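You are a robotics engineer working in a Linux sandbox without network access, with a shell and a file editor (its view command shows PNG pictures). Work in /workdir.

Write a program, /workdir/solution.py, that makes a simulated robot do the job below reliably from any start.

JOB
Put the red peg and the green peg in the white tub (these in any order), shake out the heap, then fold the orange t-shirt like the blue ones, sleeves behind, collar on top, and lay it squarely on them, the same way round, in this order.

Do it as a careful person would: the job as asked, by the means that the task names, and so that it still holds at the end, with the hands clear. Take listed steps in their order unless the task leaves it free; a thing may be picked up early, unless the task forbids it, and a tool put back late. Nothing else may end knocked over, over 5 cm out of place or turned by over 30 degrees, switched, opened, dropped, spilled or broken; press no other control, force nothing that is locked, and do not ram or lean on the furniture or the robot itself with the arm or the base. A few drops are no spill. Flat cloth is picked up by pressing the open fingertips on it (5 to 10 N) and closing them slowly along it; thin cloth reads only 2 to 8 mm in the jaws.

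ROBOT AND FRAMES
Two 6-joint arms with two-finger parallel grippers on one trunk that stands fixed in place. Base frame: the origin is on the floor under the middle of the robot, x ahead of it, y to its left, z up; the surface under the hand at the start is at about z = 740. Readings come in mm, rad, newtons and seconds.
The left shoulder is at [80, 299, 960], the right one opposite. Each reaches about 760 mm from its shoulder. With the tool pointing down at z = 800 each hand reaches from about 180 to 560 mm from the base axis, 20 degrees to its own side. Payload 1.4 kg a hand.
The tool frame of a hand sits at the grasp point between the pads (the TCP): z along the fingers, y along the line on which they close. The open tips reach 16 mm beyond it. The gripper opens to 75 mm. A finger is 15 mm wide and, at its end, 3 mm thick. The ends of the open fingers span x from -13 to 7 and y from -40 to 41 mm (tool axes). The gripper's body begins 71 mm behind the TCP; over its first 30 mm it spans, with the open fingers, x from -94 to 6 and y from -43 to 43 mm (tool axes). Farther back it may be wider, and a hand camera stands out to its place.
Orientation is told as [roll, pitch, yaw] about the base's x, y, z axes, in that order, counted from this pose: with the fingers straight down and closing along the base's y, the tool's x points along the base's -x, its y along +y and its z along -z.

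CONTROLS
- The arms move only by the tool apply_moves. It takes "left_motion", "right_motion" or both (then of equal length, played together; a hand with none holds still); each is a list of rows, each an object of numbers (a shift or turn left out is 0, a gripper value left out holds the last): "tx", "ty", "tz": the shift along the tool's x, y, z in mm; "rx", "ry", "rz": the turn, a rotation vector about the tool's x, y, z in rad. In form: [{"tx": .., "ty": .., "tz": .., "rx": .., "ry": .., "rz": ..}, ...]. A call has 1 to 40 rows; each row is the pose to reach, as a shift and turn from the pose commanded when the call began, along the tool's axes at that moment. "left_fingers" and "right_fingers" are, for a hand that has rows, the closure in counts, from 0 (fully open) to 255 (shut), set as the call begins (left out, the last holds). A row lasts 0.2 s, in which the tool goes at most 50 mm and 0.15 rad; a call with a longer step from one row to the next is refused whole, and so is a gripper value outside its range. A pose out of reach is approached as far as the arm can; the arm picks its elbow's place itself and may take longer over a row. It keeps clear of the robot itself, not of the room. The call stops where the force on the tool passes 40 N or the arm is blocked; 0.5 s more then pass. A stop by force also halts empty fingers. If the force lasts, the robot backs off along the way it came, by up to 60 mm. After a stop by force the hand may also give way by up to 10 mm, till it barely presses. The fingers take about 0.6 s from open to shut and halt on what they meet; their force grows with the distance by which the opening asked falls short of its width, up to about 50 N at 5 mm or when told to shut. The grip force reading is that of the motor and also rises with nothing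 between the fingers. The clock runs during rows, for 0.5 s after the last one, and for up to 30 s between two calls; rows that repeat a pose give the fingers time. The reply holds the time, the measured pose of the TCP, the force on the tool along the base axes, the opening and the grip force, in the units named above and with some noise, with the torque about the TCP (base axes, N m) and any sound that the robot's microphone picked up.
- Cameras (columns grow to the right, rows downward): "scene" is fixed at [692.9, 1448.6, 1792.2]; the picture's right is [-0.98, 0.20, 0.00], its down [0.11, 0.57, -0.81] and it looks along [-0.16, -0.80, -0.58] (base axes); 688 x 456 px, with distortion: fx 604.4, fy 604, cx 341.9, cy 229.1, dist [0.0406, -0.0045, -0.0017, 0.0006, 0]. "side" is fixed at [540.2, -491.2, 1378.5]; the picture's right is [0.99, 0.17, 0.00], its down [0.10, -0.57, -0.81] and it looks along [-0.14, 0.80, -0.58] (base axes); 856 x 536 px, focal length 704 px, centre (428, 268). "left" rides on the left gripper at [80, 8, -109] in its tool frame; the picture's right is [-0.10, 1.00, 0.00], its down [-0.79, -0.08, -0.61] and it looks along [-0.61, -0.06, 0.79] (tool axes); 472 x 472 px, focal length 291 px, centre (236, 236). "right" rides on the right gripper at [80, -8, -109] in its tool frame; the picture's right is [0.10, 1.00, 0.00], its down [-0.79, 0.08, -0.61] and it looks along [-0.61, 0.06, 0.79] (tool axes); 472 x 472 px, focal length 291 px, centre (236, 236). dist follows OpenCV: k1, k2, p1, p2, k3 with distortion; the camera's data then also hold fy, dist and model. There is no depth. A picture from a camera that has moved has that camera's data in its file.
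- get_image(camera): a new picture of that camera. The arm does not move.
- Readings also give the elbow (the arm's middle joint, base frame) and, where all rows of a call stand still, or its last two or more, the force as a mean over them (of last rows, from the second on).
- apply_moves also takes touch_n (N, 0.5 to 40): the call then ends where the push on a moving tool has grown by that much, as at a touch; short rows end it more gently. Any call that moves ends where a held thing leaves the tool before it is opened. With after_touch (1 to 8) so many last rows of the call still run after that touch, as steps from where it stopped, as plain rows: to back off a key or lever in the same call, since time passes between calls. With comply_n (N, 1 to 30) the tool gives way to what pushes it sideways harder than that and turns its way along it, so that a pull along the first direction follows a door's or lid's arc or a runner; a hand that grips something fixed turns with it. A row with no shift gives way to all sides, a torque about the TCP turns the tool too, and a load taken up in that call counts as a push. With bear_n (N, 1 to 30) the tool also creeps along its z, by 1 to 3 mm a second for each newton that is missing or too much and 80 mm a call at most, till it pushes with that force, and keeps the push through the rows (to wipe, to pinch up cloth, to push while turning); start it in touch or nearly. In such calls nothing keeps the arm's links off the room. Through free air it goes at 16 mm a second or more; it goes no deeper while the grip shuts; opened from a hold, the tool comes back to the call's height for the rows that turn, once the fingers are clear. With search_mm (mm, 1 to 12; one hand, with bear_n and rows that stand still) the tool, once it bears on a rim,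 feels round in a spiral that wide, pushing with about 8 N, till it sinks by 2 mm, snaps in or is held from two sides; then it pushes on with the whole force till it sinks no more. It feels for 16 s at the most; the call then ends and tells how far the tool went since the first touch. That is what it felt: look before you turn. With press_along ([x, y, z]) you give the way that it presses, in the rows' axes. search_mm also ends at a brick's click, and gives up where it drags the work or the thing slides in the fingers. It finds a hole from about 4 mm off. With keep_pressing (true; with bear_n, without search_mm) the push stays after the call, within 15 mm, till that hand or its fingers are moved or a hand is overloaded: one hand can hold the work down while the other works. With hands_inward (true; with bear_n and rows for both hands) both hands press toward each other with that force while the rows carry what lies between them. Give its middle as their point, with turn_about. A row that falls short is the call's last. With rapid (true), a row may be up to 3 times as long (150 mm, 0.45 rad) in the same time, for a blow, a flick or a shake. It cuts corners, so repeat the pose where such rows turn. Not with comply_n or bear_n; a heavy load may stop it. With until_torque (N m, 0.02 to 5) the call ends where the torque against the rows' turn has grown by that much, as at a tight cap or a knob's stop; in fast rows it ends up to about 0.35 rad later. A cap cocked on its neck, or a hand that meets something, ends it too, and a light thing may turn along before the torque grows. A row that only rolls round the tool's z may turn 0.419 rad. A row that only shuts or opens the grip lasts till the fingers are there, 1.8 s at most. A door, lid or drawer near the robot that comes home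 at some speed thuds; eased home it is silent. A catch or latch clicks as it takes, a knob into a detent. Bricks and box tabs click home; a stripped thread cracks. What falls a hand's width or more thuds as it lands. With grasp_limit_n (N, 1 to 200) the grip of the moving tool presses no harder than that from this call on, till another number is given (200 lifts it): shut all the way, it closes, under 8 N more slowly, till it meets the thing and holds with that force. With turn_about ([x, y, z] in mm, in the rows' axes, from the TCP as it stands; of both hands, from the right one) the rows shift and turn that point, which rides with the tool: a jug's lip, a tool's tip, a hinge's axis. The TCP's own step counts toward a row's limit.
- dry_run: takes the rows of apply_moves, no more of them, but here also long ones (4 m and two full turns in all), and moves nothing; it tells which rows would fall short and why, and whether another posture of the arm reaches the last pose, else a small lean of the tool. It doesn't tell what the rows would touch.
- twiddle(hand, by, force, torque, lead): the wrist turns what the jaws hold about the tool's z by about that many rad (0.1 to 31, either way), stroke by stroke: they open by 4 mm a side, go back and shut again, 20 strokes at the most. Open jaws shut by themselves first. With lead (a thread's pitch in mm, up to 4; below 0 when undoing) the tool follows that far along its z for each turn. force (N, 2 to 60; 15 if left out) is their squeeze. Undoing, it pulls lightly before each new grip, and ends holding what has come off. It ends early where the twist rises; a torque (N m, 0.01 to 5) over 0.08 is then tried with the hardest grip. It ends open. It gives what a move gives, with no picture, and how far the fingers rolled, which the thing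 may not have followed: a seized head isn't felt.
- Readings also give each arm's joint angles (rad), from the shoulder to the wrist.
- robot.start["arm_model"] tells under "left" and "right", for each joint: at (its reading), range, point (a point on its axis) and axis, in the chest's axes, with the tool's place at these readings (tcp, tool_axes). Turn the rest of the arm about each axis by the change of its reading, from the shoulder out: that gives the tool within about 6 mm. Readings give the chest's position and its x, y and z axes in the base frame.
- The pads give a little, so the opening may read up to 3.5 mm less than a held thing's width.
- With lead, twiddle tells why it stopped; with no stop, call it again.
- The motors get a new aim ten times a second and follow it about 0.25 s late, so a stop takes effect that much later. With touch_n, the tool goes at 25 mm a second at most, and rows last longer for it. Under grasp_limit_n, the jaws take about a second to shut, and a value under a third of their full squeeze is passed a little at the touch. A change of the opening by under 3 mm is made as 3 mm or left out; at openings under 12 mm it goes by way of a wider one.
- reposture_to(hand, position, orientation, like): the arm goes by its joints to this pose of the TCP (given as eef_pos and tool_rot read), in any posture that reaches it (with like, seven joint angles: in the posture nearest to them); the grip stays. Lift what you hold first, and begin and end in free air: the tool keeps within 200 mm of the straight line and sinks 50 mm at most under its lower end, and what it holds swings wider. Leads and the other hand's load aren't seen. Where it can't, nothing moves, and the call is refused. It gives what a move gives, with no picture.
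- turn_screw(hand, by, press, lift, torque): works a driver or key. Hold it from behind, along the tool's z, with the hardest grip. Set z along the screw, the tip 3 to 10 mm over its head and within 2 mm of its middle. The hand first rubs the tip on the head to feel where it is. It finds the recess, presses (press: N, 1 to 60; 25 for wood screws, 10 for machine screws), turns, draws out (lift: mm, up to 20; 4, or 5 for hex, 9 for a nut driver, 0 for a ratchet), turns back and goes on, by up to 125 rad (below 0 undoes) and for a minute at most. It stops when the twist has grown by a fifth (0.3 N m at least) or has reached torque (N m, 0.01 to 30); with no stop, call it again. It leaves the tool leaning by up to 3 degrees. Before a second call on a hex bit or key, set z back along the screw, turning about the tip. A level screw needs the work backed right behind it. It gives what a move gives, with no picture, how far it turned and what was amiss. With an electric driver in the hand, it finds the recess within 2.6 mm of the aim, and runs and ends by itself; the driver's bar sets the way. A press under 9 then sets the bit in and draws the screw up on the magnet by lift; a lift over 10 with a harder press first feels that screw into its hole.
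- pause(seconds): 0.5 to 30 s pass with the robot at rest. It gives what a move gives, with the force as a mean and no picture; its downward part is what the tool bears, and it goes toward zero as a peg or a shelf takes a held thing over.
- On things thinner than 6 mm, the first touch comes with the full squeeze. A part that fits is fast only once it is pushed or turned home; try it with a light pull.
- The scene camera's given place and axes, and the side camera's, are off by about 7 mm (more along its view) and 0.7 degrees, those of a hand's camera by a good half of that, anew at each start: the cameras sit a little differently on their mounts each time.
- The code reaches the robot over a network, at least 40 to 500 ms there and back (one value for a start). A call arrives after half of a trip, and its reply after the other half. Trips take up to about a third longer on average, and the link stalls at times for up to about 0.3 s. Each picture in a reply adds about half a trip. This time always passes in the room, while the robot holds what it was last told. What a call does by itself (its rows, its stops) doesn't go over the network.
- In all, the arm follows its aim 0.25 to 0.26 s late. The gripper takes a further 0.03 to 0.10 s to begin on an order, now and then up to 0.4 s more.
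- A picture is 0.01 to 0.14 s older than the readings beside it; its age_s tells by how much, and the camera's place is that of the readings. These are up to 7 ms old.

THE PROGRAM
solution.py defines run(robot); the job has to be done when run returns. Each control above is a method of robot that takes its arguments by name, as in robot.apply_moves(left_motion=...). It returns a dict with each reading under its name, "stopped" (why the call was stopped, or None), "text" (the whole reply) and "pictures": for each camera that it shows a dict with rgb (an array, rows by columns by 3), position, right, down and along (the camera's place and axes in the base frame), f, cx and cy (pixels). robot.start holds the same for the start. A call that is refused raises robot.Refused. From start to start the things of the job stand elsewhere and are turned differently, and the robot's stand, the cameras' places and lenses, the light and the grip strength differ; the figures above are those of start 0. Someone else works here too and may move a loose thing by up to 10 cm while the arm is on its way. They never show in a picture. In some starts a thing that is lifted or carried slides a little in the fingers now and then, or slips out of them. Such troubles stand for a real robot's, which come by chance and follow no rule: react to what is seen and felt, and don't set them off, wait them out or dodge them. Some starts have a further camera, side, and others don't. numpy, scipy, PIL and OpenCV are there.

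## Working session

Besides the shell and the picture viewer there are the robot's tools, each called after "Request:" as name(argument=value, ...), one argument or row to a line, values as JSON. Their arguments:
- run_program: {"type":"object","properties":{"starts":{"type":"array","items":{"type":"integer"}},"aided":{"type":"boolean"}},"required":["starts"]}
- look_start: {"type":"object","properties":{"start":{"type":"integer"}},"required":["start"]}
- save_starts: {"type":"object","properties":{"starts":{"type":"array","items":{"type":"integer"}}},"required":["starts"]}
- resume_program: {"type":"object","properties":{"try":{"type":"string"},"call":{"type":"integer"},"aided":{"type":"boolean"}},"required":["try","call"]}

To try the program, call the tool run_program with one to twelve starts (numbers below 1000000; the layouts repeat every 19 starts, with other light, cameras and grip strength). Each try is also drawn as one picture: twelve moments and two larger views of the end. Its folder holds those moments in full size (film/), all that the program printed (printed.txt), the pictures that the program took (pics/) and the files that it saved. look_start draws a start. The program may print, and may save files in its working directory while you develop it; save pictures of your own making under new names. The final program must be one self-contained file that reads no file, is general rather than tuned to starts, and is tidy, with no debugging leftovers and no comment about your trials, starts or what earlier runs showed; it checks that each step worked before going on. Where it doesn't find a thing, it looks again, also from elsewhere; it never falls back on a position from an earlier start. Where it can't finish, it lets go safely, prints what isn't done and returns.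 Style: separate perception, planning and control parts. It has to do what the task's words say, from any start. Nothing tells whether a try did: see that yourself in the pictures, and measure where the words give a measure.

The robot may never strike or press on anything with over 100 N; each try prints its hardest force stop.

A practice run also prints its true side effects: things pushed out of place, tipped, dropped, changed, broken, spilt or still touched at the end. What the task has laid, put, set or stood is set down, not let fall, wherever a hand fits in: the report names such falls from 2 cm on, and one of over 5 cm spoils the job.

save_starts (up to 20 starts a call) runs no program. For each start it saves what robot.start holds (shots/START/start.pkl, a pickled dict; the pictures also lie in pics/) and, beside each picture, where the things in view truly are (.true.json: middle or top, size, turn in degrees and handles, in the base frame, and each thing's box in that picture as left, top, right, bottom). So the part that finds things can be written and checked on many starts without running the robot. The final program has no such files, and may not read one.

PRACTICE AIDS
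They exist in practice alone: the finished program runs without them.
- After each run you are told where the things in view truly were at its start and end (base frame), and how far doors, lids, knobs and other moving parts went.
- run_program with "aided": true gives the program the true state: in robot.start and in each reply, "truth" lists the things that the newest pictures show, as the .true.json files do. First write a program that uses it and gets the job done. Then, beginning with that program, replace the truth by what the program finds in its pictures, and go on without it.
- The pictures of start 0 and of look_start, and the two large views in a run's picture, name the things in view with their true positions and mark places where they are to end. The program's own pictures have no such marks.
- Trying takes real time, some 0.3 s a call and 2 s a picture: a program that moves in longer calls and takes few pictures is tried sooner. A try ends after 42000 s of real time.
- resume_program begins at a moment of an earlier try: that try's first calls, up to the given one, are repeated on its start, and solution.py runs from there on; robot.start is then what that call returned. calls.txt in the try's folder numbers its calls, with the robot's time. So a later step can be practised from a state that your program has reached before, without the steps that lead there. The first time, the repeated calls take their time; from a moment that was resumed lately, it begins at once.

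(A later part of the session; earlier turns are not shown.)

```bash
cd /workdir && cat src/t_shirt.py src/u_run.py; cat dev/spy.py dev/e5.py dev/tap.py dev/build.sh
```

```text
# ---------------------------------------------------------------- control: the t-shirt
TAUT = 3.5


class ClothHands:
    """Pinches cloth up and lets it go."""

    HOVER, CREEP_FROM, CREEP = 75.0, 20.0, 55.0
    EMPTY = 1.0

    def __init__(self, rig):
        self.rig = rig

    def pinch(self, steps, opening=PINCH_OPENING, newtons=6.0):
        """Pinches in the first of the postures."""
        rig = self.rig
        rig.settle()
        down = part_of(steps, 0, 1)
        near = all(np.linalg.norm(rig.aimed_tip(hand) - rig.models[hand].pose(q)[0]) < 40 for hand, q in down.items())
        path = rig.path().wait(2) if near else rig.path().travel(rig.backed_off(down, self.HOVER))
        path.through(rig.backed_off(down, self.CREEP_FROM), 150, ease=False).through(down, self.CREEP, ease=False)
        rig.play(path.press(down, newtons / 2, 1).press(down, newtons, 1), dict.fromkeys(down, opening))
        path = rig.path().press(down, newtons + 0.5, 4).through(rig.backed_off(down, 15), GENTLE)
        rig.play(path, dict.fromkeys(down, 0))
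        self.check_hold(down)

    def pinch_all_layers(self, steps):
        """Pinches with both hands, and harder again where the jaws read too thin for the layers underneath."""
        thin = HANDS
        for opening, newtons in ((TUNE["bite"], TUNE["press"]), (58, 11), (62, 13)):
            self.pinch({hand: steps[hand] for hand in thin}, opening, newtons)
            thin = [hand for hand in HANDS if self.rig.width(hand) < max(3.9, 0.66 * min(self.rig.width(OTHER[hand]), 8))]
            if not thin:
                break

    def holds(self, hand):
        return self.EMPTY < self.rig.width(hand) < 32

    def check_hold(self, hands):
        if not all(self.holds(hand) for hand in hands):
            raise Trouble("the cloth is not between the fingers")

    def release(self, hands, shift=(0, 0), opening=PINCH_OPENING):
        """Opens the fingers, takes them up and away, and returns to where the cameras see the table."""
        rig = self.rig
        path = rig.path().wait(2).through(rig.shifted({hand: vec(*shift, 12) for hand in hands}), GENTLE, ease=False)
        path.through(rig.backed_off({hand: path.rows[hand][-1:] for hand in hands}, 60), STEADY, ease=False)
        rig.play(path.travel({hand: [OVERVIEW] for hand in hands}), dict.fromkeys(hands, opening))
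        rig.settle(hands)

    def let_go(self, hands):
        """Releases wherever the hands have come to stand, going on from there after each stop."""
        rig = self.rig
        for some in (hands, *([hand] for hand in hands), hands):
            busy = [hand for hand in some if self.holds(hand) or np.abs(rig.aim[hand] - OVERVIEW).max() > 0.05]
            with contextlib.suppress(Trouble):
                if busy:
                    rig.grip(dict.fromkeys(busy, PINCH_OPENING))
                    self.release(busy)

    def spanned(self, steps):
        """The postures, set as much farther apart or closer together as the taut cloth has let the hands go."""
        rig = self.rig
        span, aimed = (np.linalg.norm(tip("left") - tip("right")) for tip in (rig.tip, rig.aimed_tip))
        tips = {hand: rig.models[hand].pose(q)[0] for hand, q in steps.items()}
        stretch = (tips["left"] - tips["right"]) * (span / aimed - 1) / 2
        return {hand: rig.path().bent(hand, q, tips[hand] + SIDE[hand] * stretch) for hand, q in steps.items()}

    @staticmethod
    def shake(path, steps):
        """Goes up through the first two postures, then jerks between the second and the third."""
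        path.through(part_of(steps, 0, 2), 380).pull(TAUT * (len(steps) == 2))
        for index in (2, 1, 2, 1):
            path.through(part_of(steps, index, index + 1), 2000, ease=False)
        return path


class ShirtWork:
    """Opens the heap out, folds it, and lays it on the pile. Each step is chosen by how the shirt is seen to lie."""

    INSETS = PINCH_INSET + 13.0 * np.arange(5)

    def __init__(self, rig, lookout):
        self.rig, self.lookout = rig, lookout
        self.hands, self.shapes = ClothHands(rig), FoldedShapes()
        self.pile, self.lane = None, 0.0
        self.strip_heading, self.guesses_left, self.misses = None, 0, 0

    def locate_pile(self):
        """Finds the pile, and the lane beside it in which the shirt is spread."""
        self.pile, _ = self.lookout.search(find_pile, "blue pile", "right", 500, self.pile and self.pile.middle)
        self.rig.things["pile"] = (self.pile.middle, 155)
        self.lane = np.clip(self.pile.corners()[:, 1].max() + 255, -40, 50)

    def survey(self):
        """The shirt as it lies, seen from further places where the usual ones do not show all of it."""
        views, cloth = self.lookout.overview(OPEN), None
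        further = [("right", self.pile.middle), ("left", vec(480, 330)), ("right", vec(600, -150)), ("right", vec(330, -380))]
        while True:
            with contextlib.suppress(Trouble):
                cloth = Cloth(views, z=TABLE_Z + (5 if self.strip_heading is None else 11))
            if cloth and (cloth.outline_seen > 0.9 or not further):
                return cloth
            if not further:
                raise Trouble("the orange t-shirt was not found")
            views.append(self.lookout.look_at(*further.pop(0), 450))

    def fold(self):
        """Works on the shirt until it lies on the pile. Returns its flaws there."""
        self.strip_heading, self.guesses_left = None, 0
        for _ in range(TUNE["rounds"]):
            try:
                stacked = self.advance(self.survey())
                self.misses = 0
                if stacked:
                    return self.inspect()
            except Trouble:
                self.put_down()
                self.misses += 1
                if self.misses > 5:
                    raise
        raise Trouble("the t-shirt did not come to lie flat")

    def advance(self, cloth):
        """Does the next step. Returns whether that was the last one."""
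        heading, self.strip_heading = self.strip_heading, None
        strip = heading is not None and self.misses < 3 and neat_strip(cloth, heading)
        if strip:
            self.strip_heading = heading
            self.stack(strip)
            return True
        layout = self.shapes.fit(cloth)
        frame = self.misses < 2 and open_frame(cloth, layout)
        if frame:
            self.strip_heading = self.tuck_sides(cloth, frame)
            with contextlib.suppress(Trouble):
                self.locate_pile()
        elif self.guesses_left > (not layout.is_known) and cloth.area > 42e3 and self.lay_again(cloth, layout):
            self.guesses_left = 3 if layout.is_known else self.guesses_left - 1
        else:
            self.shake_out(cloth)
            self.guesses_left = 3
        return False

    def in_turn(self, choices):
        """The choices, beginning with a later one after each miss."""
        first = self.misses % max(len(choices), 1)
        return choices[first:] + choices[:first]

    def reachable(self, hand, tip, least):
        """A pinch as near to a corner as the hand can get."""
        goals = [pinch_goal(tip, inset) for inset in self.INSETS if inset >= least]
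        return next((goal for goal in goals if self.rig.try_plan({hand: [goal]})[0]), goals[-1])

    def shake_out(self, cloth):
        """One hand lifts the shirt by a corner and shakes it; the other then takes what hung lowest."""
        rig = self.rig
        for goal in self.in_turn(first_holds(cloth, self.pile)):
            steps, _ = min((rig.try_plan({hand: [goal]}) for hand in HANDS), key=lambda planned: planned[1])
            if steps:
                break
        else:
            raise Trouble("the t-shirt is out of reach")
        self.hands.pinch(steps)
        (holder,) = steps
        steps = rig.plan({holder: trail_goals(holder, goal.point[:2], self.lane)})
        path = self.hands.shake(rig.path(), steps)
        rig.play(path.through(part_of(steps, 3, 4), 330).through(part_of(steps, 4), 330))
        self.hands.check_hold([holder])
        taker, held = OTHER[holder], rig.tip(holder)[:2]
        tip = Cloth([rig.look(taker)]).farthest_from(held + (0, 150 * SIDE[holder]))
        if self.pile.outside(tip.middle) < 25:
            raise Trouble("the t-shirt's end lies against the pile")
        self.hands.pinch(rig.plan({taker: [pinch_goal(tip, PINCH_INSET - 4)]}))
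        grips = {hand: Grip(Spot(rig.tip(hand)[:2], rig.jaw(hand)), None) for hand in HANDS}
        spread = Spread(grips, self.lane)
        self.lay(rig.plan({hand: spread.lifting(hand) + spread.laying(hand) for hand in HANDS}, holding=True))

    def lay_again(self, cloth, layout):
        """Takes the shirt by better holds and lays it anew. Returns whether any were in reach."""
        for grips, inset in itertools.product(self.in_turn(grip_choices(cloth, layout, self.pile)[:6]), self.INSETS[:4]):
            spread = Spread(grips, self.lane)
            steps, _ = self.rig.try_plan({hand: [self.reachable(hand, grips[hand].tip, inset)]
                                          + spread.lifting(hand) + spread.laying(hand) for hand in HANDS})
            if steps:
                self.hands.pinch(steps)
                self.lay(part_of(steps, 1))
                return True
        return False

    def lay(self, steps):
        rig = self.rig
        rig.play(self.hands.shake(rig.path(), steps))
        self.hands.check_hold(HANDS)
        steps = self.hands.spanned(part_of(steps, 3))
        path = rig.path().pull(TAUT).through(part_of(steps, 0, 1), 350).through(part_of(steps, 1), 330)
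        rig.play(path.pull(TAUT).wait(1).pull(0))
        self.hands.release(HANDS, (-12, 0))

    def tuck_sides(self, cloth, frame):
        """Folds both sides behind. Returns the heading of the collar, which then points slantwise away."""
        rig = self.rig
        for strip in strip_frames(near_side(frame), self.pile):
            steps, _ = rig.try_plan(tuck_goals(cloth, frame, TUNE["width"], strip))
            if steps and rig.try_plan(middle_goals(Frame(strip.place((0, 18)), strip.angle), 60))[0]:
                break
        else:
            raise Trouble("the fold line is out of reach")
        self.hands.pinch(steps, TUNE["pleat"])
        rig.play(rig.path().through(part_of(steps, 1, 2), 200).pull(TAUT))
        self.hands.check_hold(HANDS)
        steps = self.hands.spanned(part_of(steps, 2))
        path = rig.path().pull(TAUT).through(part_of(steps, 0, 2), 150).wait(1).pull(TAUT)
        rig.play(path.through(part_of(steps, 2), 130).pull(TAUT / 2).wait(1).pull(0))
        self.hands.release(HANDS, 12 * near_side(frame) * strip.axes[:, 0], 24)
        return strip.collar_heading

    def stack(self, strip):
        rig = self.rig
        line = Frame(strip.place((0, TUNE["mid"] - strip.size[1] / 2)), strip.angle)
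        for half in strip.size[0] / 2 - TUNE["inset"] + vec(0, 4, 8, 12):
            if rig.try_plan(middle_goals(line, half))[0]:
                break
        else:
            raise Trouble("the hands have no room side by side")
        for ease in range(0, 70, 4):
            carry = Carry(line, half, self.pile, ease)
            if all(rig.reaches("left", goal) for goal in carry.goals["left"]) and (steps := rig.try_plan(carry.goals)[0]):
                break
        else:
            raise Trouble("the pile is out of reach")
        rig.robot.note("slant", ease, "swing", carry.swing, "half", round(half), angles(rig, steps, carry.goals))
        self.hands.pinch_all_layers(steps)
        rig.play(rig.path().through(part_of(steps, 1, 2), TUNE["rise"]))
        rig.play(rig.path().through(part_of(steps, 2, 4), 150))
        self.hands.check_hold(HANDS)
        path = rig.path().wait(3)
        for index, rows in ((4, 2), (5, 1), (6, 1)):
            path.through(part_of(steps, index, index + 1), GENTLE, ease=False, rows=rows * (carry.swing > 0))
        rig.play(path.through(part_of(steps, 7), GENTLE))
        self.hands.release(HANDS, -12 * toward(self.pile.collar_heading), 28)

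    def inspect(self):
        view = self.lookout.look_at("right", self.pile.middle, 480)
        flaws = packet_flaws(Cloth([view], z=PILE_Z + 13), self.pile)
        blue = view.on_level(pixels_of(shrink(view.colours().blue & ~view.hidden, 3)), PILE_Z)[:, :2]
        beside = self.pile.outside(blue)
        return {**flaws, "place": ((beside > 25) & (beside < 120)).sum() / 600}

    def put_down(self):
        """After a mishap, one hand takes what it still holds to the middle of the table, and both let go."""
        rig = self.rig
        lifting = [hand for hand in HANDS if self.hands.holds(hand) and rig.tip(hand)[2] > TABLE_Z + 55]
        with contextlib.suppress(Trouble):
            rig.settle()
            for hand in lifting[-1:]:
                self.hands.let_go([OTHER[hand]])
                points = [over((TRAIL_X + 30, self.lane + y * SIDE[hand]), z) for y, z in ((0, 420), (-120, 330), (120, 50))]
                goals = [Goal(point, natural_jaw(hand, point), 1.0, sway=0.5) for point in points]
                steps = rig.plan({hand: goals})
                path = rig.path().through(rig.shifted({hand: max(TABLE_Z + 300 - rig.tip(hand)[2], 0) * UP}), STEADY)
                rig.play(path.travel(steps, STEADY).through(part_of(steps, 1), STEADY))
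        self.hands.let_go(HANDS)


# ---------------------------------------------------------------- control: the job
ALLOWED_FLAWS = (0.9, 0.95, 1.0, 1.0)


def fold_neatly(shirt):
    """Folds the shirt onto the pile, and does it over where it does not lie neatly there."""
    shirt.locate_pile()
    for allowed in ALLOWED_FLAWS:
        flaws = shirt.fold()
        if max(flaws.values()) <= allowed:
            return
    raise Trouble(f"it lies on the pile, but is off in its {max(flaws, key=flaws.get)}")


def run(robot):
    rig = Rig(robot)
    lookout = Lookout(rig)
    pegs, shirt = PegWork(rig, lookout), ShirtWork(rig, lookout)
    steps = [("looking over the table", lookout.calibrate),
             ("putting the pegs in the tub", lambda: pegs.stow(("red", "green"))),
             ("folding the t-shirt onto the pile", lambda: fold_neatly(shirt))]
    for index, (_, step) in enumerate(steps):
        try:
            step()
        except Trouble as trouble:
            shirt.put_down()
            print(f"Not done: {'; '.join(name for name, _ in steps[index:])} ({trouble}).")
            return
    print("Done.")


TUNE=dict(end=98,roll=0.55,land=134,press=8.5,throw=2,tilt=0.75,rounds=11,width=174,pleat=40,mid=234,bite=56,rise=130,inset=26)
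def angles(rig,st,g):
    def ang(h,q,jaw):
        ax=rig.models[h].pose(q)[1];s=np.sign(ax[:2,1]@toward(jaw));ax=ax*(s,s,1)
        return '%.0f/%.0f/%.0f'%(np.degrees(wrap(heading_of(ax[:,1])-jaw)),np.degrees(np.arctan2(-ax[2,0],-ax[2,2])),np.degrees(np.arcsin(ax[2,1])))
    return ' '.join(h[0]+' '+' '.join(ang(h,st[h][i],g[h][i].jaw) for i in (0,3,4,8)) for h in HANDS)
def fmt(x):
    if isinstance(x,Box): return 'Box(%s %s %d over %.0f fill %.2f)'%(x.origin.round(),x.size.round(),np.degrees(wrap(x.collar_heading)),x.overhang,x.filled)
    if isinstance(x,Layout): return 'Lay(%s %d m%.2f)'%(x.origin.round(),np.degrees(wrap(x.angle)),x.misfit)
    if isinstance(x,Frame): return 'Frame(%s %d)'%(x.origin.round(),np.degrees(wrap(x.angle)))
    if isinstance(x,Cloth): return 'Cloth(%d%s)'%(x.area/100,'' if x.print_place is None else ' sun')
    if isinstance(x,Spot): return 'Spot(%s %d)'%(x.middle.round(),np.degrees(wrap(x.heading)))
    if isinstance(x,Spread): return 'Spread(%d y%d %s)'%(x.span,x.centre,[round(v) for v in x.leads.values()])
    if isinstance(x,(list,tuple)): return '['+' '.join(map(fmt,x))+']'
    if isinstance(x,dict): return '{'+','.join(k[0] for k in x)+'}'
    if isinstance(x,float): return '%.1f'%x
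    return str(x)[:30]
def spy(tap):
    def wrapm(cls,name,after=None,quiet=False):
        fn=getattr(cls,name)
        def w(self,*a,**k):
            rig=self.rig
            if not quiet: tap.note(name,*map(fmt,a))
            try: r=fn(self,*a,**k)
            except Trouble as t:
                if not getattr(t,'noted',0): tap.note('TROUBLE',name,t,rig.width('left'),rig.width('right')); t.noted=1
                raise
            if after: after(self,r,*a)
            return r
        setattr(cls,name,w)
    def tagged(cls,name,tag):
        fn=getattr(cls,name)
        def w(self,*a,**k):
            tap.keep('tag',tag); return fn(self,*a,**k)
        setattr(cls,name,w)
    def pinched(self,r,steps,*a):
        o=[];rig=self.rig
        for h,q in steps.items():
            p,ax=rig.models[h].pose(q[0]); o.append((h[0],p[:2].round().astype(int).tolist(),'jaw',round(np.degrees(heading_of(ax[:,1]))),'w',rig.width(h)))
            tap.keep('pinch',(h,p,ax[:,1],cnt[0]))
        tap.note('  pinched',*o)
    cnt=[0]; sv=ShirtWork.survey
    def survey(self,*a):
        cnt[0]+=1; tap.keep('tag','s%d'%cnt[0]); c=sv(self,*a); tap.keep('tag','x%d'%cnt[0])
        tap.note('S%d'%cnt[0],fmt(c)); return c
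    ShirtWork.survey=survey
    for n in ('shake_out','lay_again','lay','tuck_sides','stack','put_down'): wrapm(ShirtWork,n)
    tagged(ShirtWork,'locate_pile','pile'); tagged(ShirtWork,'inspect','end')
    wrapm(ShirtWork,'locate_pile',lambda s,r:tap.note('Box(%s %s %d)'%(s.pile.middle.round(),s.pile.size.round(),np.degrees(wrap(s.pile.collar_heading)))),True)
    wrapm(ShirtWork,'inspect',lambda s,r:tap.note('END',*['%s%.2f'%(k[0],v) for k,v in r.items()]),True)
    wrapm(Lookout,'calibrate',lambda s,r:keep_models(tap,s.rig),True)
    def filmed(name):
        fn=getattr(ShirtWork,name)
        def w(self,*a,**k):
            rig=self.rig
            def play(*a,**k):
                Rig.play(rig,*a,**k); rig.look('side' if 'side' in tap.start['pictures'] or tap.start['clock']>1 else 'scene')
            rig.play=play
            try: return fn(self,*a,**k)
            finally: del rig.play
        setattr(ShirtWork,name,w)
    filmed('stack')
    wrapm(ClothHands,'pinch',pinched,True); wrapm(PegWork,'advance',None,True); wrapm(ShirtWork,'survey',None,True)
_run=run
ALLOWED_FLAWS=(1.0,)
def run(robot):
    tap=Tap(robot); spy(tap); tap.note(TUNE)
    try: _run(tap)
    except Exception:
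        tap.note(traceback.format_exc()[-700:]); print('EXC')


import pickle, time as _time, traceback, os
class Tap:
    """dev only: logs every call"""
    def __init__(s, robot):
        s._r=robot; s.start=robot.start; s.Refused=robot.Refused; s.f=open('log2.pkl','wb'); s.t=open('notes.txt','w'); s.n=0; s.clock=robot.start['clock']; s.t0=_time.time(); s.truth=robot.start.get('truth')
        s.put('start',{},robot.start)
    def put(s,name,kw,r):
        r=dict(r); r['pictures']={c:{k:v for k,v in p.items() if k!='rgb'} for c,p in (r.get('pictures') or {}).items()}
        pickle.dump((name,kw,r,_time.time()-s.t0,_time.process_time()),s.f); s.f.flush()
    def note(s,*a):
        with np.printoptions(precision=2,suppress=True,linewidth=200):
            print('[%d %.0fs %.0fm]'%(s.n,s.clock,(_time.time()-s.t0)/60),*a,file=s.t,flush=True)
    def keep(s,tag,obj):
        pickle.dump(('keep',{'tag':tag},{'obj':obj},_time.time()-s.t0,_time.process_time()),s.f); s.f.flush()
    def __getattr__(s,name):
        fn=getattr(s._r,name)
        def call(**kw):
            s.n+=1
            try: r=fn(**kw)
            except s.Refused as e:
                s.put(name,kw,{'refused':str(e)}); s.note('REFUSED',name,str(e)[:200]); raise
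            s.clock=r.get('clock',s.clock); s.truth=r.get('truth') or s.truth
            if r.get('stopped'): s.note('STOP',r['stopped'])
            for line in r['text'].split('\n'):
                if 'short by' in line and name!='dry_run': s.note(line[:250])
            s.put(name,kw,r); return r
        return call
def keep_models(tap,rig): tap.keep('models',{h:dict(m.__dict__) for h,m in rig.models.items()})
def start_no(): return int(os.getcwd().split('start')[-1].split('_')[0])
#!/bin/sh
cd /workdir; cat src/*.py dev/tap.py "$@" > solution.py; python3 -m py_compile solution.py
```

```bash
cd /workdir && cat dev/fake.py; for n in 0 3; do timeout 280 python3 dev/fake.py $n 2>&1 | tail -25 | cut -c1-220; done
```

```text
# kinematic fake robot with a crude shirt: flat pattern that is folded by reflection / re-laid
import sys,os,pickle,time
os.makedirs('/tmp/f_start%s'%sys.argv[1],exist_ok=True);os.chdir('/tmp/f_start%s'%sys.argv[1])
exec(open('/workdir/dev/c1.py').read())
ref=Run('005_start0');N=int(sys.argv[1]);rng=np.random.default_rng(N)
exec(compile(open('/workdir/solution.py').read(),'/workdir/solution.py','exec'))
class Fake:
    class Refused(Exception): pass
    def __init__(s):
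        s.start=pickle.load(open(f'/workdir/shots/0/start.pkl','rb')); s.r=dict(s.start); s.q={h:np.delete(s.r[h+'_joint angles'],2) for h in HANDS}; s.t=0
        s.g=Grid((100,920),(-700,520),2,745); s.uv=PATTERN_GRID.to_table(pixels_of(PATTERN_MASK)); s.P=(s.uv-PATTERN_MIDDLE)*0.4@flat_turn(rng.uniform(0,6.3)).T+(580,rng.uniform(-50,50)); s.sun=False; s.lays=0
        s.pile=Frame(vec(rng.uniform(455,505),rng.uniform(-430,-330)),np.radians(rng.uniform(-25,30)+90)); s.truth=None; s.held={}; s.top=0; s.gap=99
    def tip(s,h): return ArmModel(h).pose(s.q[h])[0]
    def let_go(s):
        now={h:s.tip(h)[:2] for h in s.held}
        if len(now)==2 and s.top>400:
            s.lays+=1; y=np.mean([p[1] for p in now.values()])
            if s.lays==1:
                s.P=Frame(vec(200,y),-np.pi/2).place(s.uv); s.P[:,0]=295+np.abs(s.P[:,0]-295); s.sun=N%2==0
            else:
                left=now['left'][0]<now['right'][0]; a=np.radians(175 if left else 5)+rng.normal()*0.04; s.sun=s.lays>2 or N%3==0
                s.P=(s.uv-PATTERN_MIDDLE)@flat_turn(a).T+(445+rng.normal()*6,y+(60 if left else -60))
        elif len(now)==2 and np.linalg.norm(now['left']-now['right'])>250:
            m=np.mean(list(now.values()),0); left=s.P[s.uv[:,1]<50,1].mean()>s.P[:,1].mean(); s.P=(np.clip(s.uv-(0,222),(-85,-999),(85,999))*(-1 if left else 1)+(65,0))@flat_turn(heading_of(now['left']-now['right'])-np.pi/2).T+m
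        elif now: s.P=s.pile.place(np.mgrid[-90:90:2,-110:110:2].reshape(2,-1).T)
        s.held={}; s.top=0
    def apply_moves(s,**kw):
        if any(kw.get(h+'_fingers',255)<255 for h in s.held): s.let_go()
        QQ={h:s.q[h][None] for h in HANDS}
        for h in HANDS:
            if h+'_motion' not in kw: continue
            if kw.get(h+'_fingers')==255: s.held[h]=s.tip(h)[:2]
            p,R=forward(h,s.q[h]); n=len(kw[h+'_motion']); Q=[s.q[h]]
            for row in kw[h+'_motion']:
                v=list(row.values()); q=inverse(h,p+R@v[:3],R@turn(v[3:])); assert joint_room(q)>-1e-6,q; Q.append(q)
            assert row_load(h,np.array(Q))<=(3.05 if kw.get('rapid') else 1.02),row_load(h,np.array(Q))
            if room_gap(h,np.array(Q)).min()<0: print('ROOM',round(s.t),room_gap(h,np.array(Q)).min())
            s.q[h]=q; s.r[h+'_joint angles']=np.insert(q,2,0); QQ[h]=np.array(Q)
            if h in s.held: s.top=max(s.top,s.tip(h)[2]-740)
            if h+'_fingers' in kw: s.r[h+'_width']=max(4,75-75*kw[h+'_fingers']/255)
        if arm_gap(QQ['left'],QQ['right']).min()<0: print('ARMS',round(s.t),arm_gap(QQ['left'],QQ['right']).min())
        s.t+=n*.2+.8; s.r['clock']=s.t
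        if len(sys.argv)>2: print('move',n,[k for k in kw if 'motion' not in k],[s.tip(h).round().astype(int).tolist() for h in HANDS])
        s.r['stopped']=None; return dict(s.r,pictures={})
    def reposture_to(s,**kw): return dict(s.r,pictures={})
    def get_image(s,camera):
        s.t+=.4;p=dict(s.start['pictures'][camera])
        if camera in HANDS:
            pos,ax=ArmModel(camera).camera_pose(s.q[camera]); p.update(position=pos,right=ax[0],down=ax[1],along=ax[2])
        v=View(camera,p);H,W=v.rgb.shape[:2];px=np.dstack(np.meshgrid(np.arange(W),np.arange(H)));im=np.zeros((H,W,3),np.uint8)+np.uint8((160,135,108))
        def paint(m,z,c):
            uv=s.g.to_pixels(v.on_level(px,z)).astype(np.float32); im[cv2.remap(m.astype(np.uint8),uv[...,0],uv[...,1],cv2.INTER_NEAREST)>0]=c
        def dots(P):
            m=np.zeros(s.g.shape,bool);k=s.g.to_pixels(P).round().astype(int);m[k[:,1],k[:,0]]=1;return shrink(grow(m,2),2)
        paint(s.g.fill(s.pile.place([(-88,106),(88,106),(88,-92),(54,-106),(0,-94),(-54,-106),(-88,-92)])),776,(70,120,190))
        on=s.P[:,1].mean()<-280
        paint(dots(s.P),792 if on else 745,(200,100,62))
        if s.sun and not on: paint(dots(s.P[np.linalg.norm(s.uv-PRINT_PLACE,axis=1)<25]),745,(230,210,70))
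        if on: paint(dots(s.P[np.linalg.norm(s.P-s.pile.place((0,65)),axis=1)<25]),792,(230,210,70))
        p['rgb']=im; return dict(stopped=None,text='',pictures={camera:p},truth=s.truth)
def cal(self):
    for h in HANDS: self.rig.models[h].hidden=ref.models[h].hidden
    self.first_views+=self.overview()
def stow(s,c): s.tub=vec(520,400); return True
Lookout.calibrate=cal; PegWork.stow=stow
t=time.time();run(Fake());print(open('notes.txt').read()[-int(os.environ.get('L',2500)):],round(time.time()-t))
ROOM 58 -4.377875836216555
ROOM 62 -2.242699872173432
Done.
[0 0s 0m] {'end': 98, 'roll': 0.55, 'land': 134, 'press': 8.5, 'throw': 2, 'tilt': 0.75, 'rounds': 11, 'width': 174, 'pleat': 40, 'mid': 234, 'bite': 56, 'rise': 130, 'inset': 26}
[10 8s 0m] Box([ 466. -425.] [191. 229.] 19)
[13 12s 0m] S1 Cloth(228)
[13 12s 0m] shake_out Cloth(228)
[15 18s 0m]   pinched ('r', [607, -112], 'jaw', 95, 'w', 4)
[19 31s 0m]   pinched ('l', [612, 65], 'jaw', 58, 'w', 4)
[19 31s 0m] lay {l,r}
[25 45s 0m] S2 Cloth(1145 sun)
[25 45s 0m] lay_again Cloth(1145 sun) Lay([202. -39.] -90 m0.05)
[27 52s 0m]   pinched ('l', [615, 102], 'jaw', 43, 'w', 4) ('r', [310, 139], 'jaw', 30, 'w', 4)
[27 52s 0m] lay {l,r}
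[33 69s 0m] S3 Cloth(1400 sun)
[33 69s 0m] tuck_sides Cloth(1400 sun) Frame([ 473. -255.] 5)
[35 77s 0m]   pinched ('l', [342, 145], 'jaw', 6, 'w', 4) ('r', [380, -230], 'jaw', 6, 'w', 4)
[40 93s 0m] Box([ 466. -425.] [191. 229.] 19)
[43 96s 0m] S4 Cloth(683 sun)
[43 96s 0m] stack Box([471.  28.] [166. 415.] -38 over 4 fill 0.99)
[43 96s 0m] slant 20 swing 79.99999999994934 half 57 l 0/30/-0 9/70/15 9/93/15 -23/67/26 r 0/-23/-0 -27/-26/21 -18/-21/27 -23/-0/40
[47 103s 0m]   pinched ('l', [485, 89], 'jaw', -38, 'w', 4) ('r', [415, -1], 'jaw', 142, 'w', 4)
[57 121s 0m] END e0.60 s0.49 o0.14 c0.10 f0.08 p0.00
 5
ROOM 58 -7.035448570710912
ROOM 62 -0.5749847305872109
Done.
[0 0s 0m] {'end': 98, 'roll': 0.55, 'land': 134, 'press': 8.5, 'throw': 2, 'tilt': 0.75, 'rounds': 11, 'width': 174, 'pleat': 40, 'mid': 234, 'bite': 56, 'rise': 130, 'inset': 26}
[7 7s 0m] Box([ 505. -375.] [190. 228.] -20)
[10 10s 0m] S1 Cloth(229)
[10 10s 0m] shake_out Cloth(229)
[12 18s 0m]   pinched ('l', [494, 15], 'jaw', 165, 'w', 4)
[16 32s 0m]   pinched ('r', [600, -100], 'jaw', 108, 'w', 4)
[16 32s 0m] lay {l,r}
[22 46s 0m] S2 Cloth(1146)
[22 46s 0m] lay_again Cloth(1146) Lay([202.  11.] -90 m0.05)
[24 53s 0m]   pinched ('l', [577, -96], 'jaw', 58, 'w', 4) ('r', [324, -220], 'jaw', 81, 'w', 4)
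[24 53s 0m] lay {l,r}
[30 68s 0m] S3 Cloth(1401 sun)
[30 68s 0m] tuck_sides Cloth(1401 sun) Frame([ 448. -190.] 4)
[32 76s 0m]   pinched ('l', [327, 212], 'jaw', 4, 'w', 4) ('r', [355, -161], 'jaw', 4, 'w', 4)
[37 92s 0m] Box([ 505. -375.] [190. 228.] -20)
[40 95s 0m] S4 Cloth(683 sun)
[40 95s 0m] stack Box([471.  28.] [166. 415.] -38 over 4 fill 0.99)
[40 95s 0m] slant 0 swing 145.0 half 57 l 0/22/-0 7/58/45 47/71/64 0/30/54 r 0/-23/-0 -54/-60/53 -54/-60/53 0/-15/40
[44 103s 0m]   pinched ('l', [485, 89], 'jaw', 142, 'w', 4) ('r', [415, -1], 'jaw', 142, 'w', 4)
[54 123s 0m] END e0.65 s0.42 o0.09 c0.09 f0.08 p0.00
 4
```

Request:
run_program(
  starts=[48,49,50,51,52,53,54,55,56,57,58,59],
  aided=true,
)

```text
start 48: the program ran to its end; ended at 248 s after 117 calls; force stops 0; side effects: none; picture: runs/032_start48/film.png
truly, at the start (base frame, mm): red peg middle [502.0, 283.0, 748.0], turned -92.0 degrees; peg tub top [487.0, 412.0, 744.0], turned -92.0 degrees; green peg middle [578.0, 281.0, 748.0], turned -105.0 degrees; orange t-shirt middle [598.0, -19.0, 770.0], its own corners (two of the hem, then the upper outer ends) [[590.0, 52.0, 742.0], [596.0, -3.0, 741.0], [496.0, -55.0, 741.0], [673.0, 41.0, 741.0]], the middle of its top edge [571.0, -104.0, 745.0], 20% lying open; white tub middle [487.0, 412.0, 763.0], turned -92.0 degrees
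truly, at the end (base frame, mm): red peg middle [495.0, 440.0, 752.0], turned 15.0 degrees; peg tub top [505.0, 418.0, 744.0], turned -94.0 degrees; green peg middle [504.0, 407.0, 752.0], turned 13.0 degrees; orange t-shirt middle [469.0, -385.0, 798.0], its own corners (two of the hem, then the upper outer ends) [[553.0, -351.0, 792.0], [533.0, -420.0, 791.0], [532.0, -368.0, 806.0], [531.0, -421.0, 794.0]], the middle of its top edge [583.0, -402.0, 783.0], 28% lying open; folded blue t-shirt middle [475.0, -374.0, 771.0], turned -94.0 degrees; folded blue t-shirt middle [485.0, -386.0, 750.0], turned -96.0 degrees
Done.

start 49: the program ran to its end; ended at 185 s after 99 calls; force stops 0; side effects: none; picture: runs/032_start49/film.png
truly, at the start (base frame, mm): red peg middle [496.0, 209.0, 748.0], turned -77.0 degrees; peg tub top [515.0, 356.0, 744.0], turned -100.0 degrees; green peg middle [584.0, 219.0, 748.0], turned -87.0 degrees; orange t-shirt middle [588.0, -59.0, 767.0], its own corners (two of the hem, then the upper outer ends) [[572.0, -28.0, 745.0], [567.0, -55.0, 741.0], [499.0, -119.0, 741.0], [684.0, -36.0, 742.0]], the middle of its top edge [600.0, -104.0, 743.0], 22% lying open; white tub middle [515.0, 356.0, 763.0], turned -100.0 degrees
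truly, at the end (base frame, mm): red peg middle [511.0, 378.0, 752.0], turned 12.0 degrees; peg tub top [517.0, 359.0, 744.0], turned -100.0 degrees; green peg middle [516.0, 348.0, 752.0], turned -173.0 degrees; orange t-shirt middle [473.0, -418.0, 796.0], its own corners (two of the hem, then the upper outer ends) [[546.0, -346.0, 783.0], [555.0, -455.0, 789.0], [550.0, -395.0, 786.0], [524.0, -453.0, 801.0]], the middle of its top edge [568.0, -342.0, 783.0], 28% lying open; folded blue t-shirt middle [493.0, -430.0, 771.0], turned -74.0 degrees; folded blue t-shirt middle [507.0, -429.0, 750.0], turned -77.0 degrees
Done.

start 50: the program ran to its end; ended at 195 s after 101 calls; force stops 0; side effects: none; picture: runs/032_start50/film.png
truly, at the start (base frame, mm): red peg middle [469.0, 265.0, 748.0], turned -109.0 degrees; peg tub top [533.0, 414.0, 744.0], turned -75.0 degrees; green peg middle [571.0, 254.0, 748.0], turned -70.0 degrees; orange t-shirt middle [582.0, -11.0, 767.0], its own corners (two of the hem, then the upper outer ends) [[598.0, -42.0, 745.0], [603.0, -15.0, 741.0], [671.0, 49.0, 741.0], [486.0, -34.0, 742.0]], the middle of its top edge [570.0, 34.0, 743.0], 22% lying open; white tub middle [533.0, 414.0, 763.0], turned -75.0 degrees
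truly, at the end (base frame, mm): red peg middle [541.0, 433.0, 752.0], turned -176.0 degrees; peg tub top [537.0, 412.0, 744.0], turned -79.0 degrees; green peg middle [546.0, 397.0, 752.0], turned -172.0 degrees; orange t-shirt middle [472.0, -395.0, 797.0], its own corners (two of the hem, then the upper outer ends) [[542.0, -335.0, 796.0], [544.0, -447.0, 787.0], [517.0, -353.0, 792.0], [566.0, -393.0, 783.0]], the middle of its top edge [589.0, -434.0, 783.0], 30% lying open; folded blue t-shirt middle [481.0, -399.0, 771.0], turned -97.0 degrees; folded blue t-shirt middle [490.0, -414.0, 750.0], turned -99.0 degrees
Done.

start 51: the program ran to its end; ended at 288 s after 144 calls; force stops 0; side effects: none; picture: runs/032_start51/film.png
truly, at the start (base frame, mm): red peg middle [514.0, 254.0, 748.0], turned -90.0 degrees; peg tub top [515.0, 442.0, 744.0], turned -87.0 degrees; green peg middle [571.0, 282.0, 748.0], turned -76.0 degrees; orange t-shirt middle [572.0, -1.0, 770.0], its own corners (two of the hem, then the upper outer ends) [[580.0, -72.0, 742.0], [574.0, -17.0, 741.0], [674.0, 35.0, 741.0], [497.0, -61.0, 741.0]], the middle of its top edge [599.0, 84.0, 745.0], 20% lying open; white tub middle [515.0, 442.0, 763.0], turned -87.0 degrees
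truly, at the end (base frame, mm): red peg middle [504.0, 461.0, 752.0], turned 23.0 degrees; peg tub top [515.0, 443.0, 744.0], turned -87.0 degrees; green peg middle [516.0, 435.0, 752.0], turned -166.0 degrees; orange t-shirt middle [419.0, 49.0, 766.0], its own corners (two of the hem, then the upper outer ends) [[381.0, -118.0, 742.0], [365.0, 37.0, 745.0], [491.0, 46.0, 741.0], [384.0, 81.0, 741.0]], the middle of its top edge [454.0, -6.0, 748.0], 22% lying open
Not done: folding the t-shirt onto the pile (a move was refused: row 12 steps farther than a row can; nothing moved).

start 52: the program ran to its end; ended at 239 s after 109 calls; force stops 0; side effects: none; picture: runs/032_start52/film.png
truly, at the start (base frame, mm): red peg middle [498.0, 325.0, 748.0], turned -91.0 degrees; peg tub top [505.0, 463.0, 744.0], turned -82.0 degrees; green peg middle [554.0, 306.0, 748.0], turned -99.0 degrees; orange t-shirt middle [598.0, 31.0, 770.0], its own corners (two of the hem, then the upper outer ends) [[590.0, 102.0, 742.0], [596.0, 47.0, 741.0], [496.0, -5.0, 741.0], [673.0, 91.0, 741.0]], the middle of its top edge [571.0, -54.0, 745.0], 20% lying open; white tub middle [505.0, 463.0, 763.0], turned -82.0 degrees
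truly, at the end (base frame, mm): red peg middle [505.0, 487.0, 752.0], turned -155.0 degrees; peg tub top [511.0, 464.0, 744.0], turned -84.0 degrees; green peg middle [512.0, 453.0, 752.0], turned 17.0 degrees; orange t-shirt middle [470.0, -342.0, 800.0], its own corners (two of the hem, then the upper outer ends) [[557.0, -345.0, 785.0], [541.0, -347.0, 795.0], [527.0, -329.0, 810.0], [538.0, -375.0, 801.0]], the middle of its top edge [597.0, -336.0, 785.0], 26% lying open; folded blue t-shirt middle [477.0, -338.0, 771.0], turned -91.0 degrees; folded blue t-shirt middle [488.0, -348.0, 750.0], turned -93.0 degrees
Done.

start 53: the program ran to its end; ended at 235 s after 115 calls; force stops 0; side effects: none; picture: runs/032_start53/film.png
truly, at the start (base frame, mm): red peg middle [508.0, 320.0, 748.0], turned -87.0 degrees; peg tub top [486.0, 467.0, 744.0], turned -117.0 degrees; green peg middle [576.0, 317.0, 748.0], turned -100.0 degrees; orange t-shirt middle [598.0, 41.0, 769.0], its own corners (two of the hem, then the upper outer ends) [[635.0, 25.0, 741.0], [584.0, 22.0, 741.0], [483.0, 22.0, 741.0], [639.0, 100.0, 741.0]], the middle of its top edge [576.0, 33.0, 789.0], 20% lying open; white tub middle [486.0, 467.0, 763.0], turned -117.0 degrees; folded blue t-shirt middle [462.0, -321.0, 771.0], turned -105.0 degrees; folded blue t-shirt middle [469.0, -332.0, 750.0], turned -107.0 degrees
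truly, at the end (base frame, mm): red peg middle [475.0, 486.0, 752.0], turned 23.0 degrees; peg tub top [486.0, 466.0, 744.0], turned -119.0 degrees; green peg middle [491.0, 457.0, 752.0], turned 20.0 degrees; orange t-shirt middle [460.0, -321.0, 798.0], its own corners (two of the hem, then the upper outer ends) [[532.0, -309.0, 790.0], [524.0, -371.0, 791.0], [528.0, -315.0, 792.0], [509.0, -381.0, 804.0]], the middle of its top edge [576.0, -355.0, 777.0], 28% lying open; folded blue t-shirt middle [462.0, -321.0, 771.0], turned -105.0 degrees; folded blue t-shirt middle [469.0, -332.0, 750.0], turned -107.0 degrees
Done.

start 54: the program ran to its end; ended at 233 s after 123 calls; force stops 0; side effects: none; picture: runs/032_start54/film.png
truly, at the start (base frame, mm): red peg middle [471.0, 288.0, 748.0], turned -51.0 degrees; peg tub top [497.0, 441.0, 744.0], turned -87.0 degrees; green peg middle [549.0, 259.0, 748.0], turned -97.0 degrees; orange t-shirt middle [588.0, -9.0, 767.0], its own corners (two of the hem, then the upper outer ends) [[572.0, 22.0, 745.0], [567.0, -5.0, 741.0], [499.0, -69.0, 741.0], [684.0, 14.0, 742.0]], the middle of its top edge [600.0, -54.0, 743.0], 22% lying open; white tub middle [497.0, 441.0, 763.0], turned -87.0 degrees
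truly, at the end (base frame, mm): red peg middle [486.0, 465.0, 752.0], turned 24.0 degrees; peg tub top [499.0, 445.0, 744.0], turned -86.0 degrees; green peg middle [502.0, 431.0, 752.0], turned 19.0 degrees; orange t-shirt middle [460.0, -366.0, 798.0], its own corners (two of the hem, then the upper outer ends) [[535.0, -367.0, 791.0], [527.0, -420.0, 789.0], [516.0, -368.0, 796.0], [505.0, -414.0, 802.0]], the middle of its top edge [579.0, -373.0, 782.0], 27% lying open; folded blue t-shirt middle [464.0, -368.0, 771.0], turned -96.0 degrees; folded blue t-shirt middle [473.0, -382.0, 750.0], turned -98.0 degrees
Done.

start 55: the program ran to its end; ended at 254 s after 125 calls; force stops 0; side effects: none; picture: runs/032_start55/film.png
truly, at the start (base frame, mm): red peg middle [485.0, 289.0, 748.0], turned -94.0 degrees; peg tub top [541.0, 414.0, 744.0], turned -93.0 degrees; green peg middle [537.0, 273.0, 748.0], turned -102.0 degrees; orange t-shirt middle [588.0, -9.0, 767.0], its own corners (two of the hem, then the upper outer ends) [[572.0, 22.0, 745.0], [567.0, -5.0, 741.0], [499.0, -69.0, 741.0], [684.0, 14.0, 742.0]], the middle of its top edge [600.0, -54.0, 743.0], 22% lying open; white tub middle [541.0, 414.0, 763.0], turned -93.0 degrees
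truly, at the end (base frame, mm): red peg middle [526.0, 438.0, 752.0], turned -152.0 degrees; peg tub top [534.0, 415.0, 744.0], turned -93.0 degrees; green peg middle [534.0, 401.0, 752.0], turned -168.0 degrees; orange t-shirt middle [451.0, -383.0, 795.0], its own corners (two of the hem, then the upper outer ends) [[552.0, -287.0, 788.0], [526.0, -434.0, 793.0], [514.0, -365.0, 794.0], [535.0, -380.0, 786.0]], the middle of its top edge [570.0, -397.0, 783.0], 30% lying open; folded blue t-shirt middle [460.0, -374.0, 771.0], turned -90.0 degrees; folded blue t-shirt middle [470.0, -383.0, 750.0], turned -92.0 degrees
Done.

start 56: the program ran to its end; ended at 230 s after 104 calls; force stops 0; side effects: none; picture: runs/032_start56/film.png
truly, at the start (base frame, mm): red peg middle [488.0, 308.0, 748.0], turned -76.0 degrees; peg tub top [492.0, 474.0, 744.0], turned -82.0 degrees; green peg middle [565.0, 319.0, 748.0], turned -105.0 degrees; orange t-shirt middle [582.0, 39.0, 767.0], its own corners (two of the hem, then the upper outer ends) [[598.0, 8.0, 745.0], [603.0, 35.0, 741.0], [671.0, 99.0, 741.0], [486.0, 16.0, 742.0]], the middle of its top edge [570.0, 84.0, 743.0], 22% lying open; white tub middle [492.0, 474.0, 763.0], turned -82.0 degrees
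truly, at the end (base frame, mm): red peg middle [484.0, 493.0, 752.0], turned 29.0 degrees; peg tub top [495.0, 476.0, 744.0], turned -82.0 degrees; green peg middle [499.0, 463.0, 752.0], turned 25.0 degrees; orange t-shirt middle [457.0, -351.0, 796.0], its own corners (two of the hem, then the upper outer ends) [[558.0, -314.0, 790.0], [534.0, -419.0, 787.0], [525.0, -333.0, 787.0], [511.0, -389.0, 800.0]], the middle of its top edge [556.0, -410.0, 783.0], 28% lying open
Not done: folding the t-shirt onto the pile (it lies on the pile, but is off in its front).

start 57: the program ran to its end; ended at 210 s after 106 calls; force stops 0; side effects: none; picture: runs/032_start57/film.png
truly, at the start (base frame, mm): red peg middle [489.0, 261.0, 748.0], turned -97.0 degrees; peg tub top [537.0, 406.0, 744.0], turned -81.0 degrees; green peg middle [546.0, 273.0, 748.0], turned -96.0 degrees; orange t-shirt middle [582.0, -11.0, 767.0], its own corners (two of the hem, then the upper outer ends) [[598.0, -42.0, 745.0], [603.0, -15.0, 741.0], [671.0, 49.0, 741.0], [486.0, -34.0, 742.0]], the middle of its top edge [570.0, 34.0, 743.0], 22% lying open; white tub middle [537.0, 406.0, 763.0], turned -81.0 degrees
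truly, at the end (base frame, mm): red peg middle [534.0, 425.0, 752.0], turned -171.0 degrees; peg tub top [536.0, 406.0, 744.0], turned -81.0 degrees; green peg middle [538.0, 393.0, 752.0], turned 16.0 degrees; orange t-shirt middle [506.0, -394.0, 798.0], its own corners (two of the hem, then the upper outer ends) [[529.0, -314.0, 795.0], [601.0, -409.0, 790.0], [555.0, -351.0, 783.0], [574.0, -352.0, 795.0]], the middle of its top edge [608.0, -334.0, 783.0], 30% lying open
Not done: folding the t-shirt onto the pile (it lies on the pile, but is off in its size).

start 58: the program ran to its end; ended at 212 s after 113 calls; force stops 0; side effects: none; picture: runs/032_start58/film.png
truly, at the start (base frame, mm): red peg middle [465.0, 284.0, 748.0], turned -111.0 degrees; peg tub top [515.0, 426.0, 744.0], turned -75.0 degrees; green peg middle [572.0, 292.0, 748.0], turned -123.0 degrees; orange t-shirt middle [598.0, -9.0, 769.0], its own corners (two of the hem, then the upper outer ends) [[635.0, -25.0, 741.0], [584.0, -28.0, 741.0], [483.0, -28.0, 741.0], [639.0, 50.0, 741.0]], the middle of its top edge [576.0, -17.0, 789.0], 20% lying open; white tub middle [515.0, 426.0, 763.0], turned -75.0 degrees
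truly, at the end (base frame, mm): red peg middle [514.0, 450.0, 752.0], turned -160.0 degrees; peg tub top [518.0, 428.0, 744.0], turned -73.0 degrees; green peg middle [523.0, 417.0, 752.0], turned -162.0 degrees; orange t-shirt middle [482.0, -377.0, 798.0], its own corners (two of the hem, then the upper outer ends) [[566.0, -379.0, 787.0], [531.0, -423.0, 787.0], [546.0, -395.0, 793.0], [536.0, -416.0, 785.0]], the middle of its top edge [583.0, -420.0, 785.0], 28% lying open
Not done: folding the t-shirt onto the pile (it lies on the pile, but is off in its edges).

start 59: the program ran to its end; ended at 319 s after 285 calls; force stops 0; side effects: none; picture: runs/032_start59/film.png
truly, at the start (base frame, mm): red peg middle [479.0, 268.0, 748.0], turned -103.0 degrees; peg tub top [539.0, 408.0, 744.0], turned -84.0 degrees; green peg middle [537.0, 265.0, 748.0], turned -89.0 degrees; orange t-shirt middle [572.0, -11.0, 769.0], its own corners (two of the hem, then the upper outer ends) [[535.0, 5.0, 741.0], [586.0, 8.0, 741.0], [687.0, 8.0, 741.0], [531.0, -70.0, 741.0]], the middle of its top edge [594.0, -3.0, 789.0], 20% lying open; white tub middle [539.0, 408.0, 763.0], turned -84.0 degrees
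truly, at the end (base frame, mm): red peg middle [479.0, 268.0, 748.0], turned -103.0 degrees; peg tub top [539.0, 408.0, 744.0], turned -84.0 degrees; green peg middle [537.0, 265.0, 748.0], turned -89.0 degrees; orange t-shirt middle [572.0, -11.0, 769.0], its own corners (two of the hem, then the upper outer ends) [[535.0, 5.0, 741.0], [586.0, 8.0, 741.0], [687.0, 8.0, 741.0], [531.0, -70.0, 741.0]], the middle of its top edge [594.0, -3.0, 789.0], 20% lying open
Not done: putting the pegs in the tub; folding the t-shirt onto the pile (the tub was not found).
```

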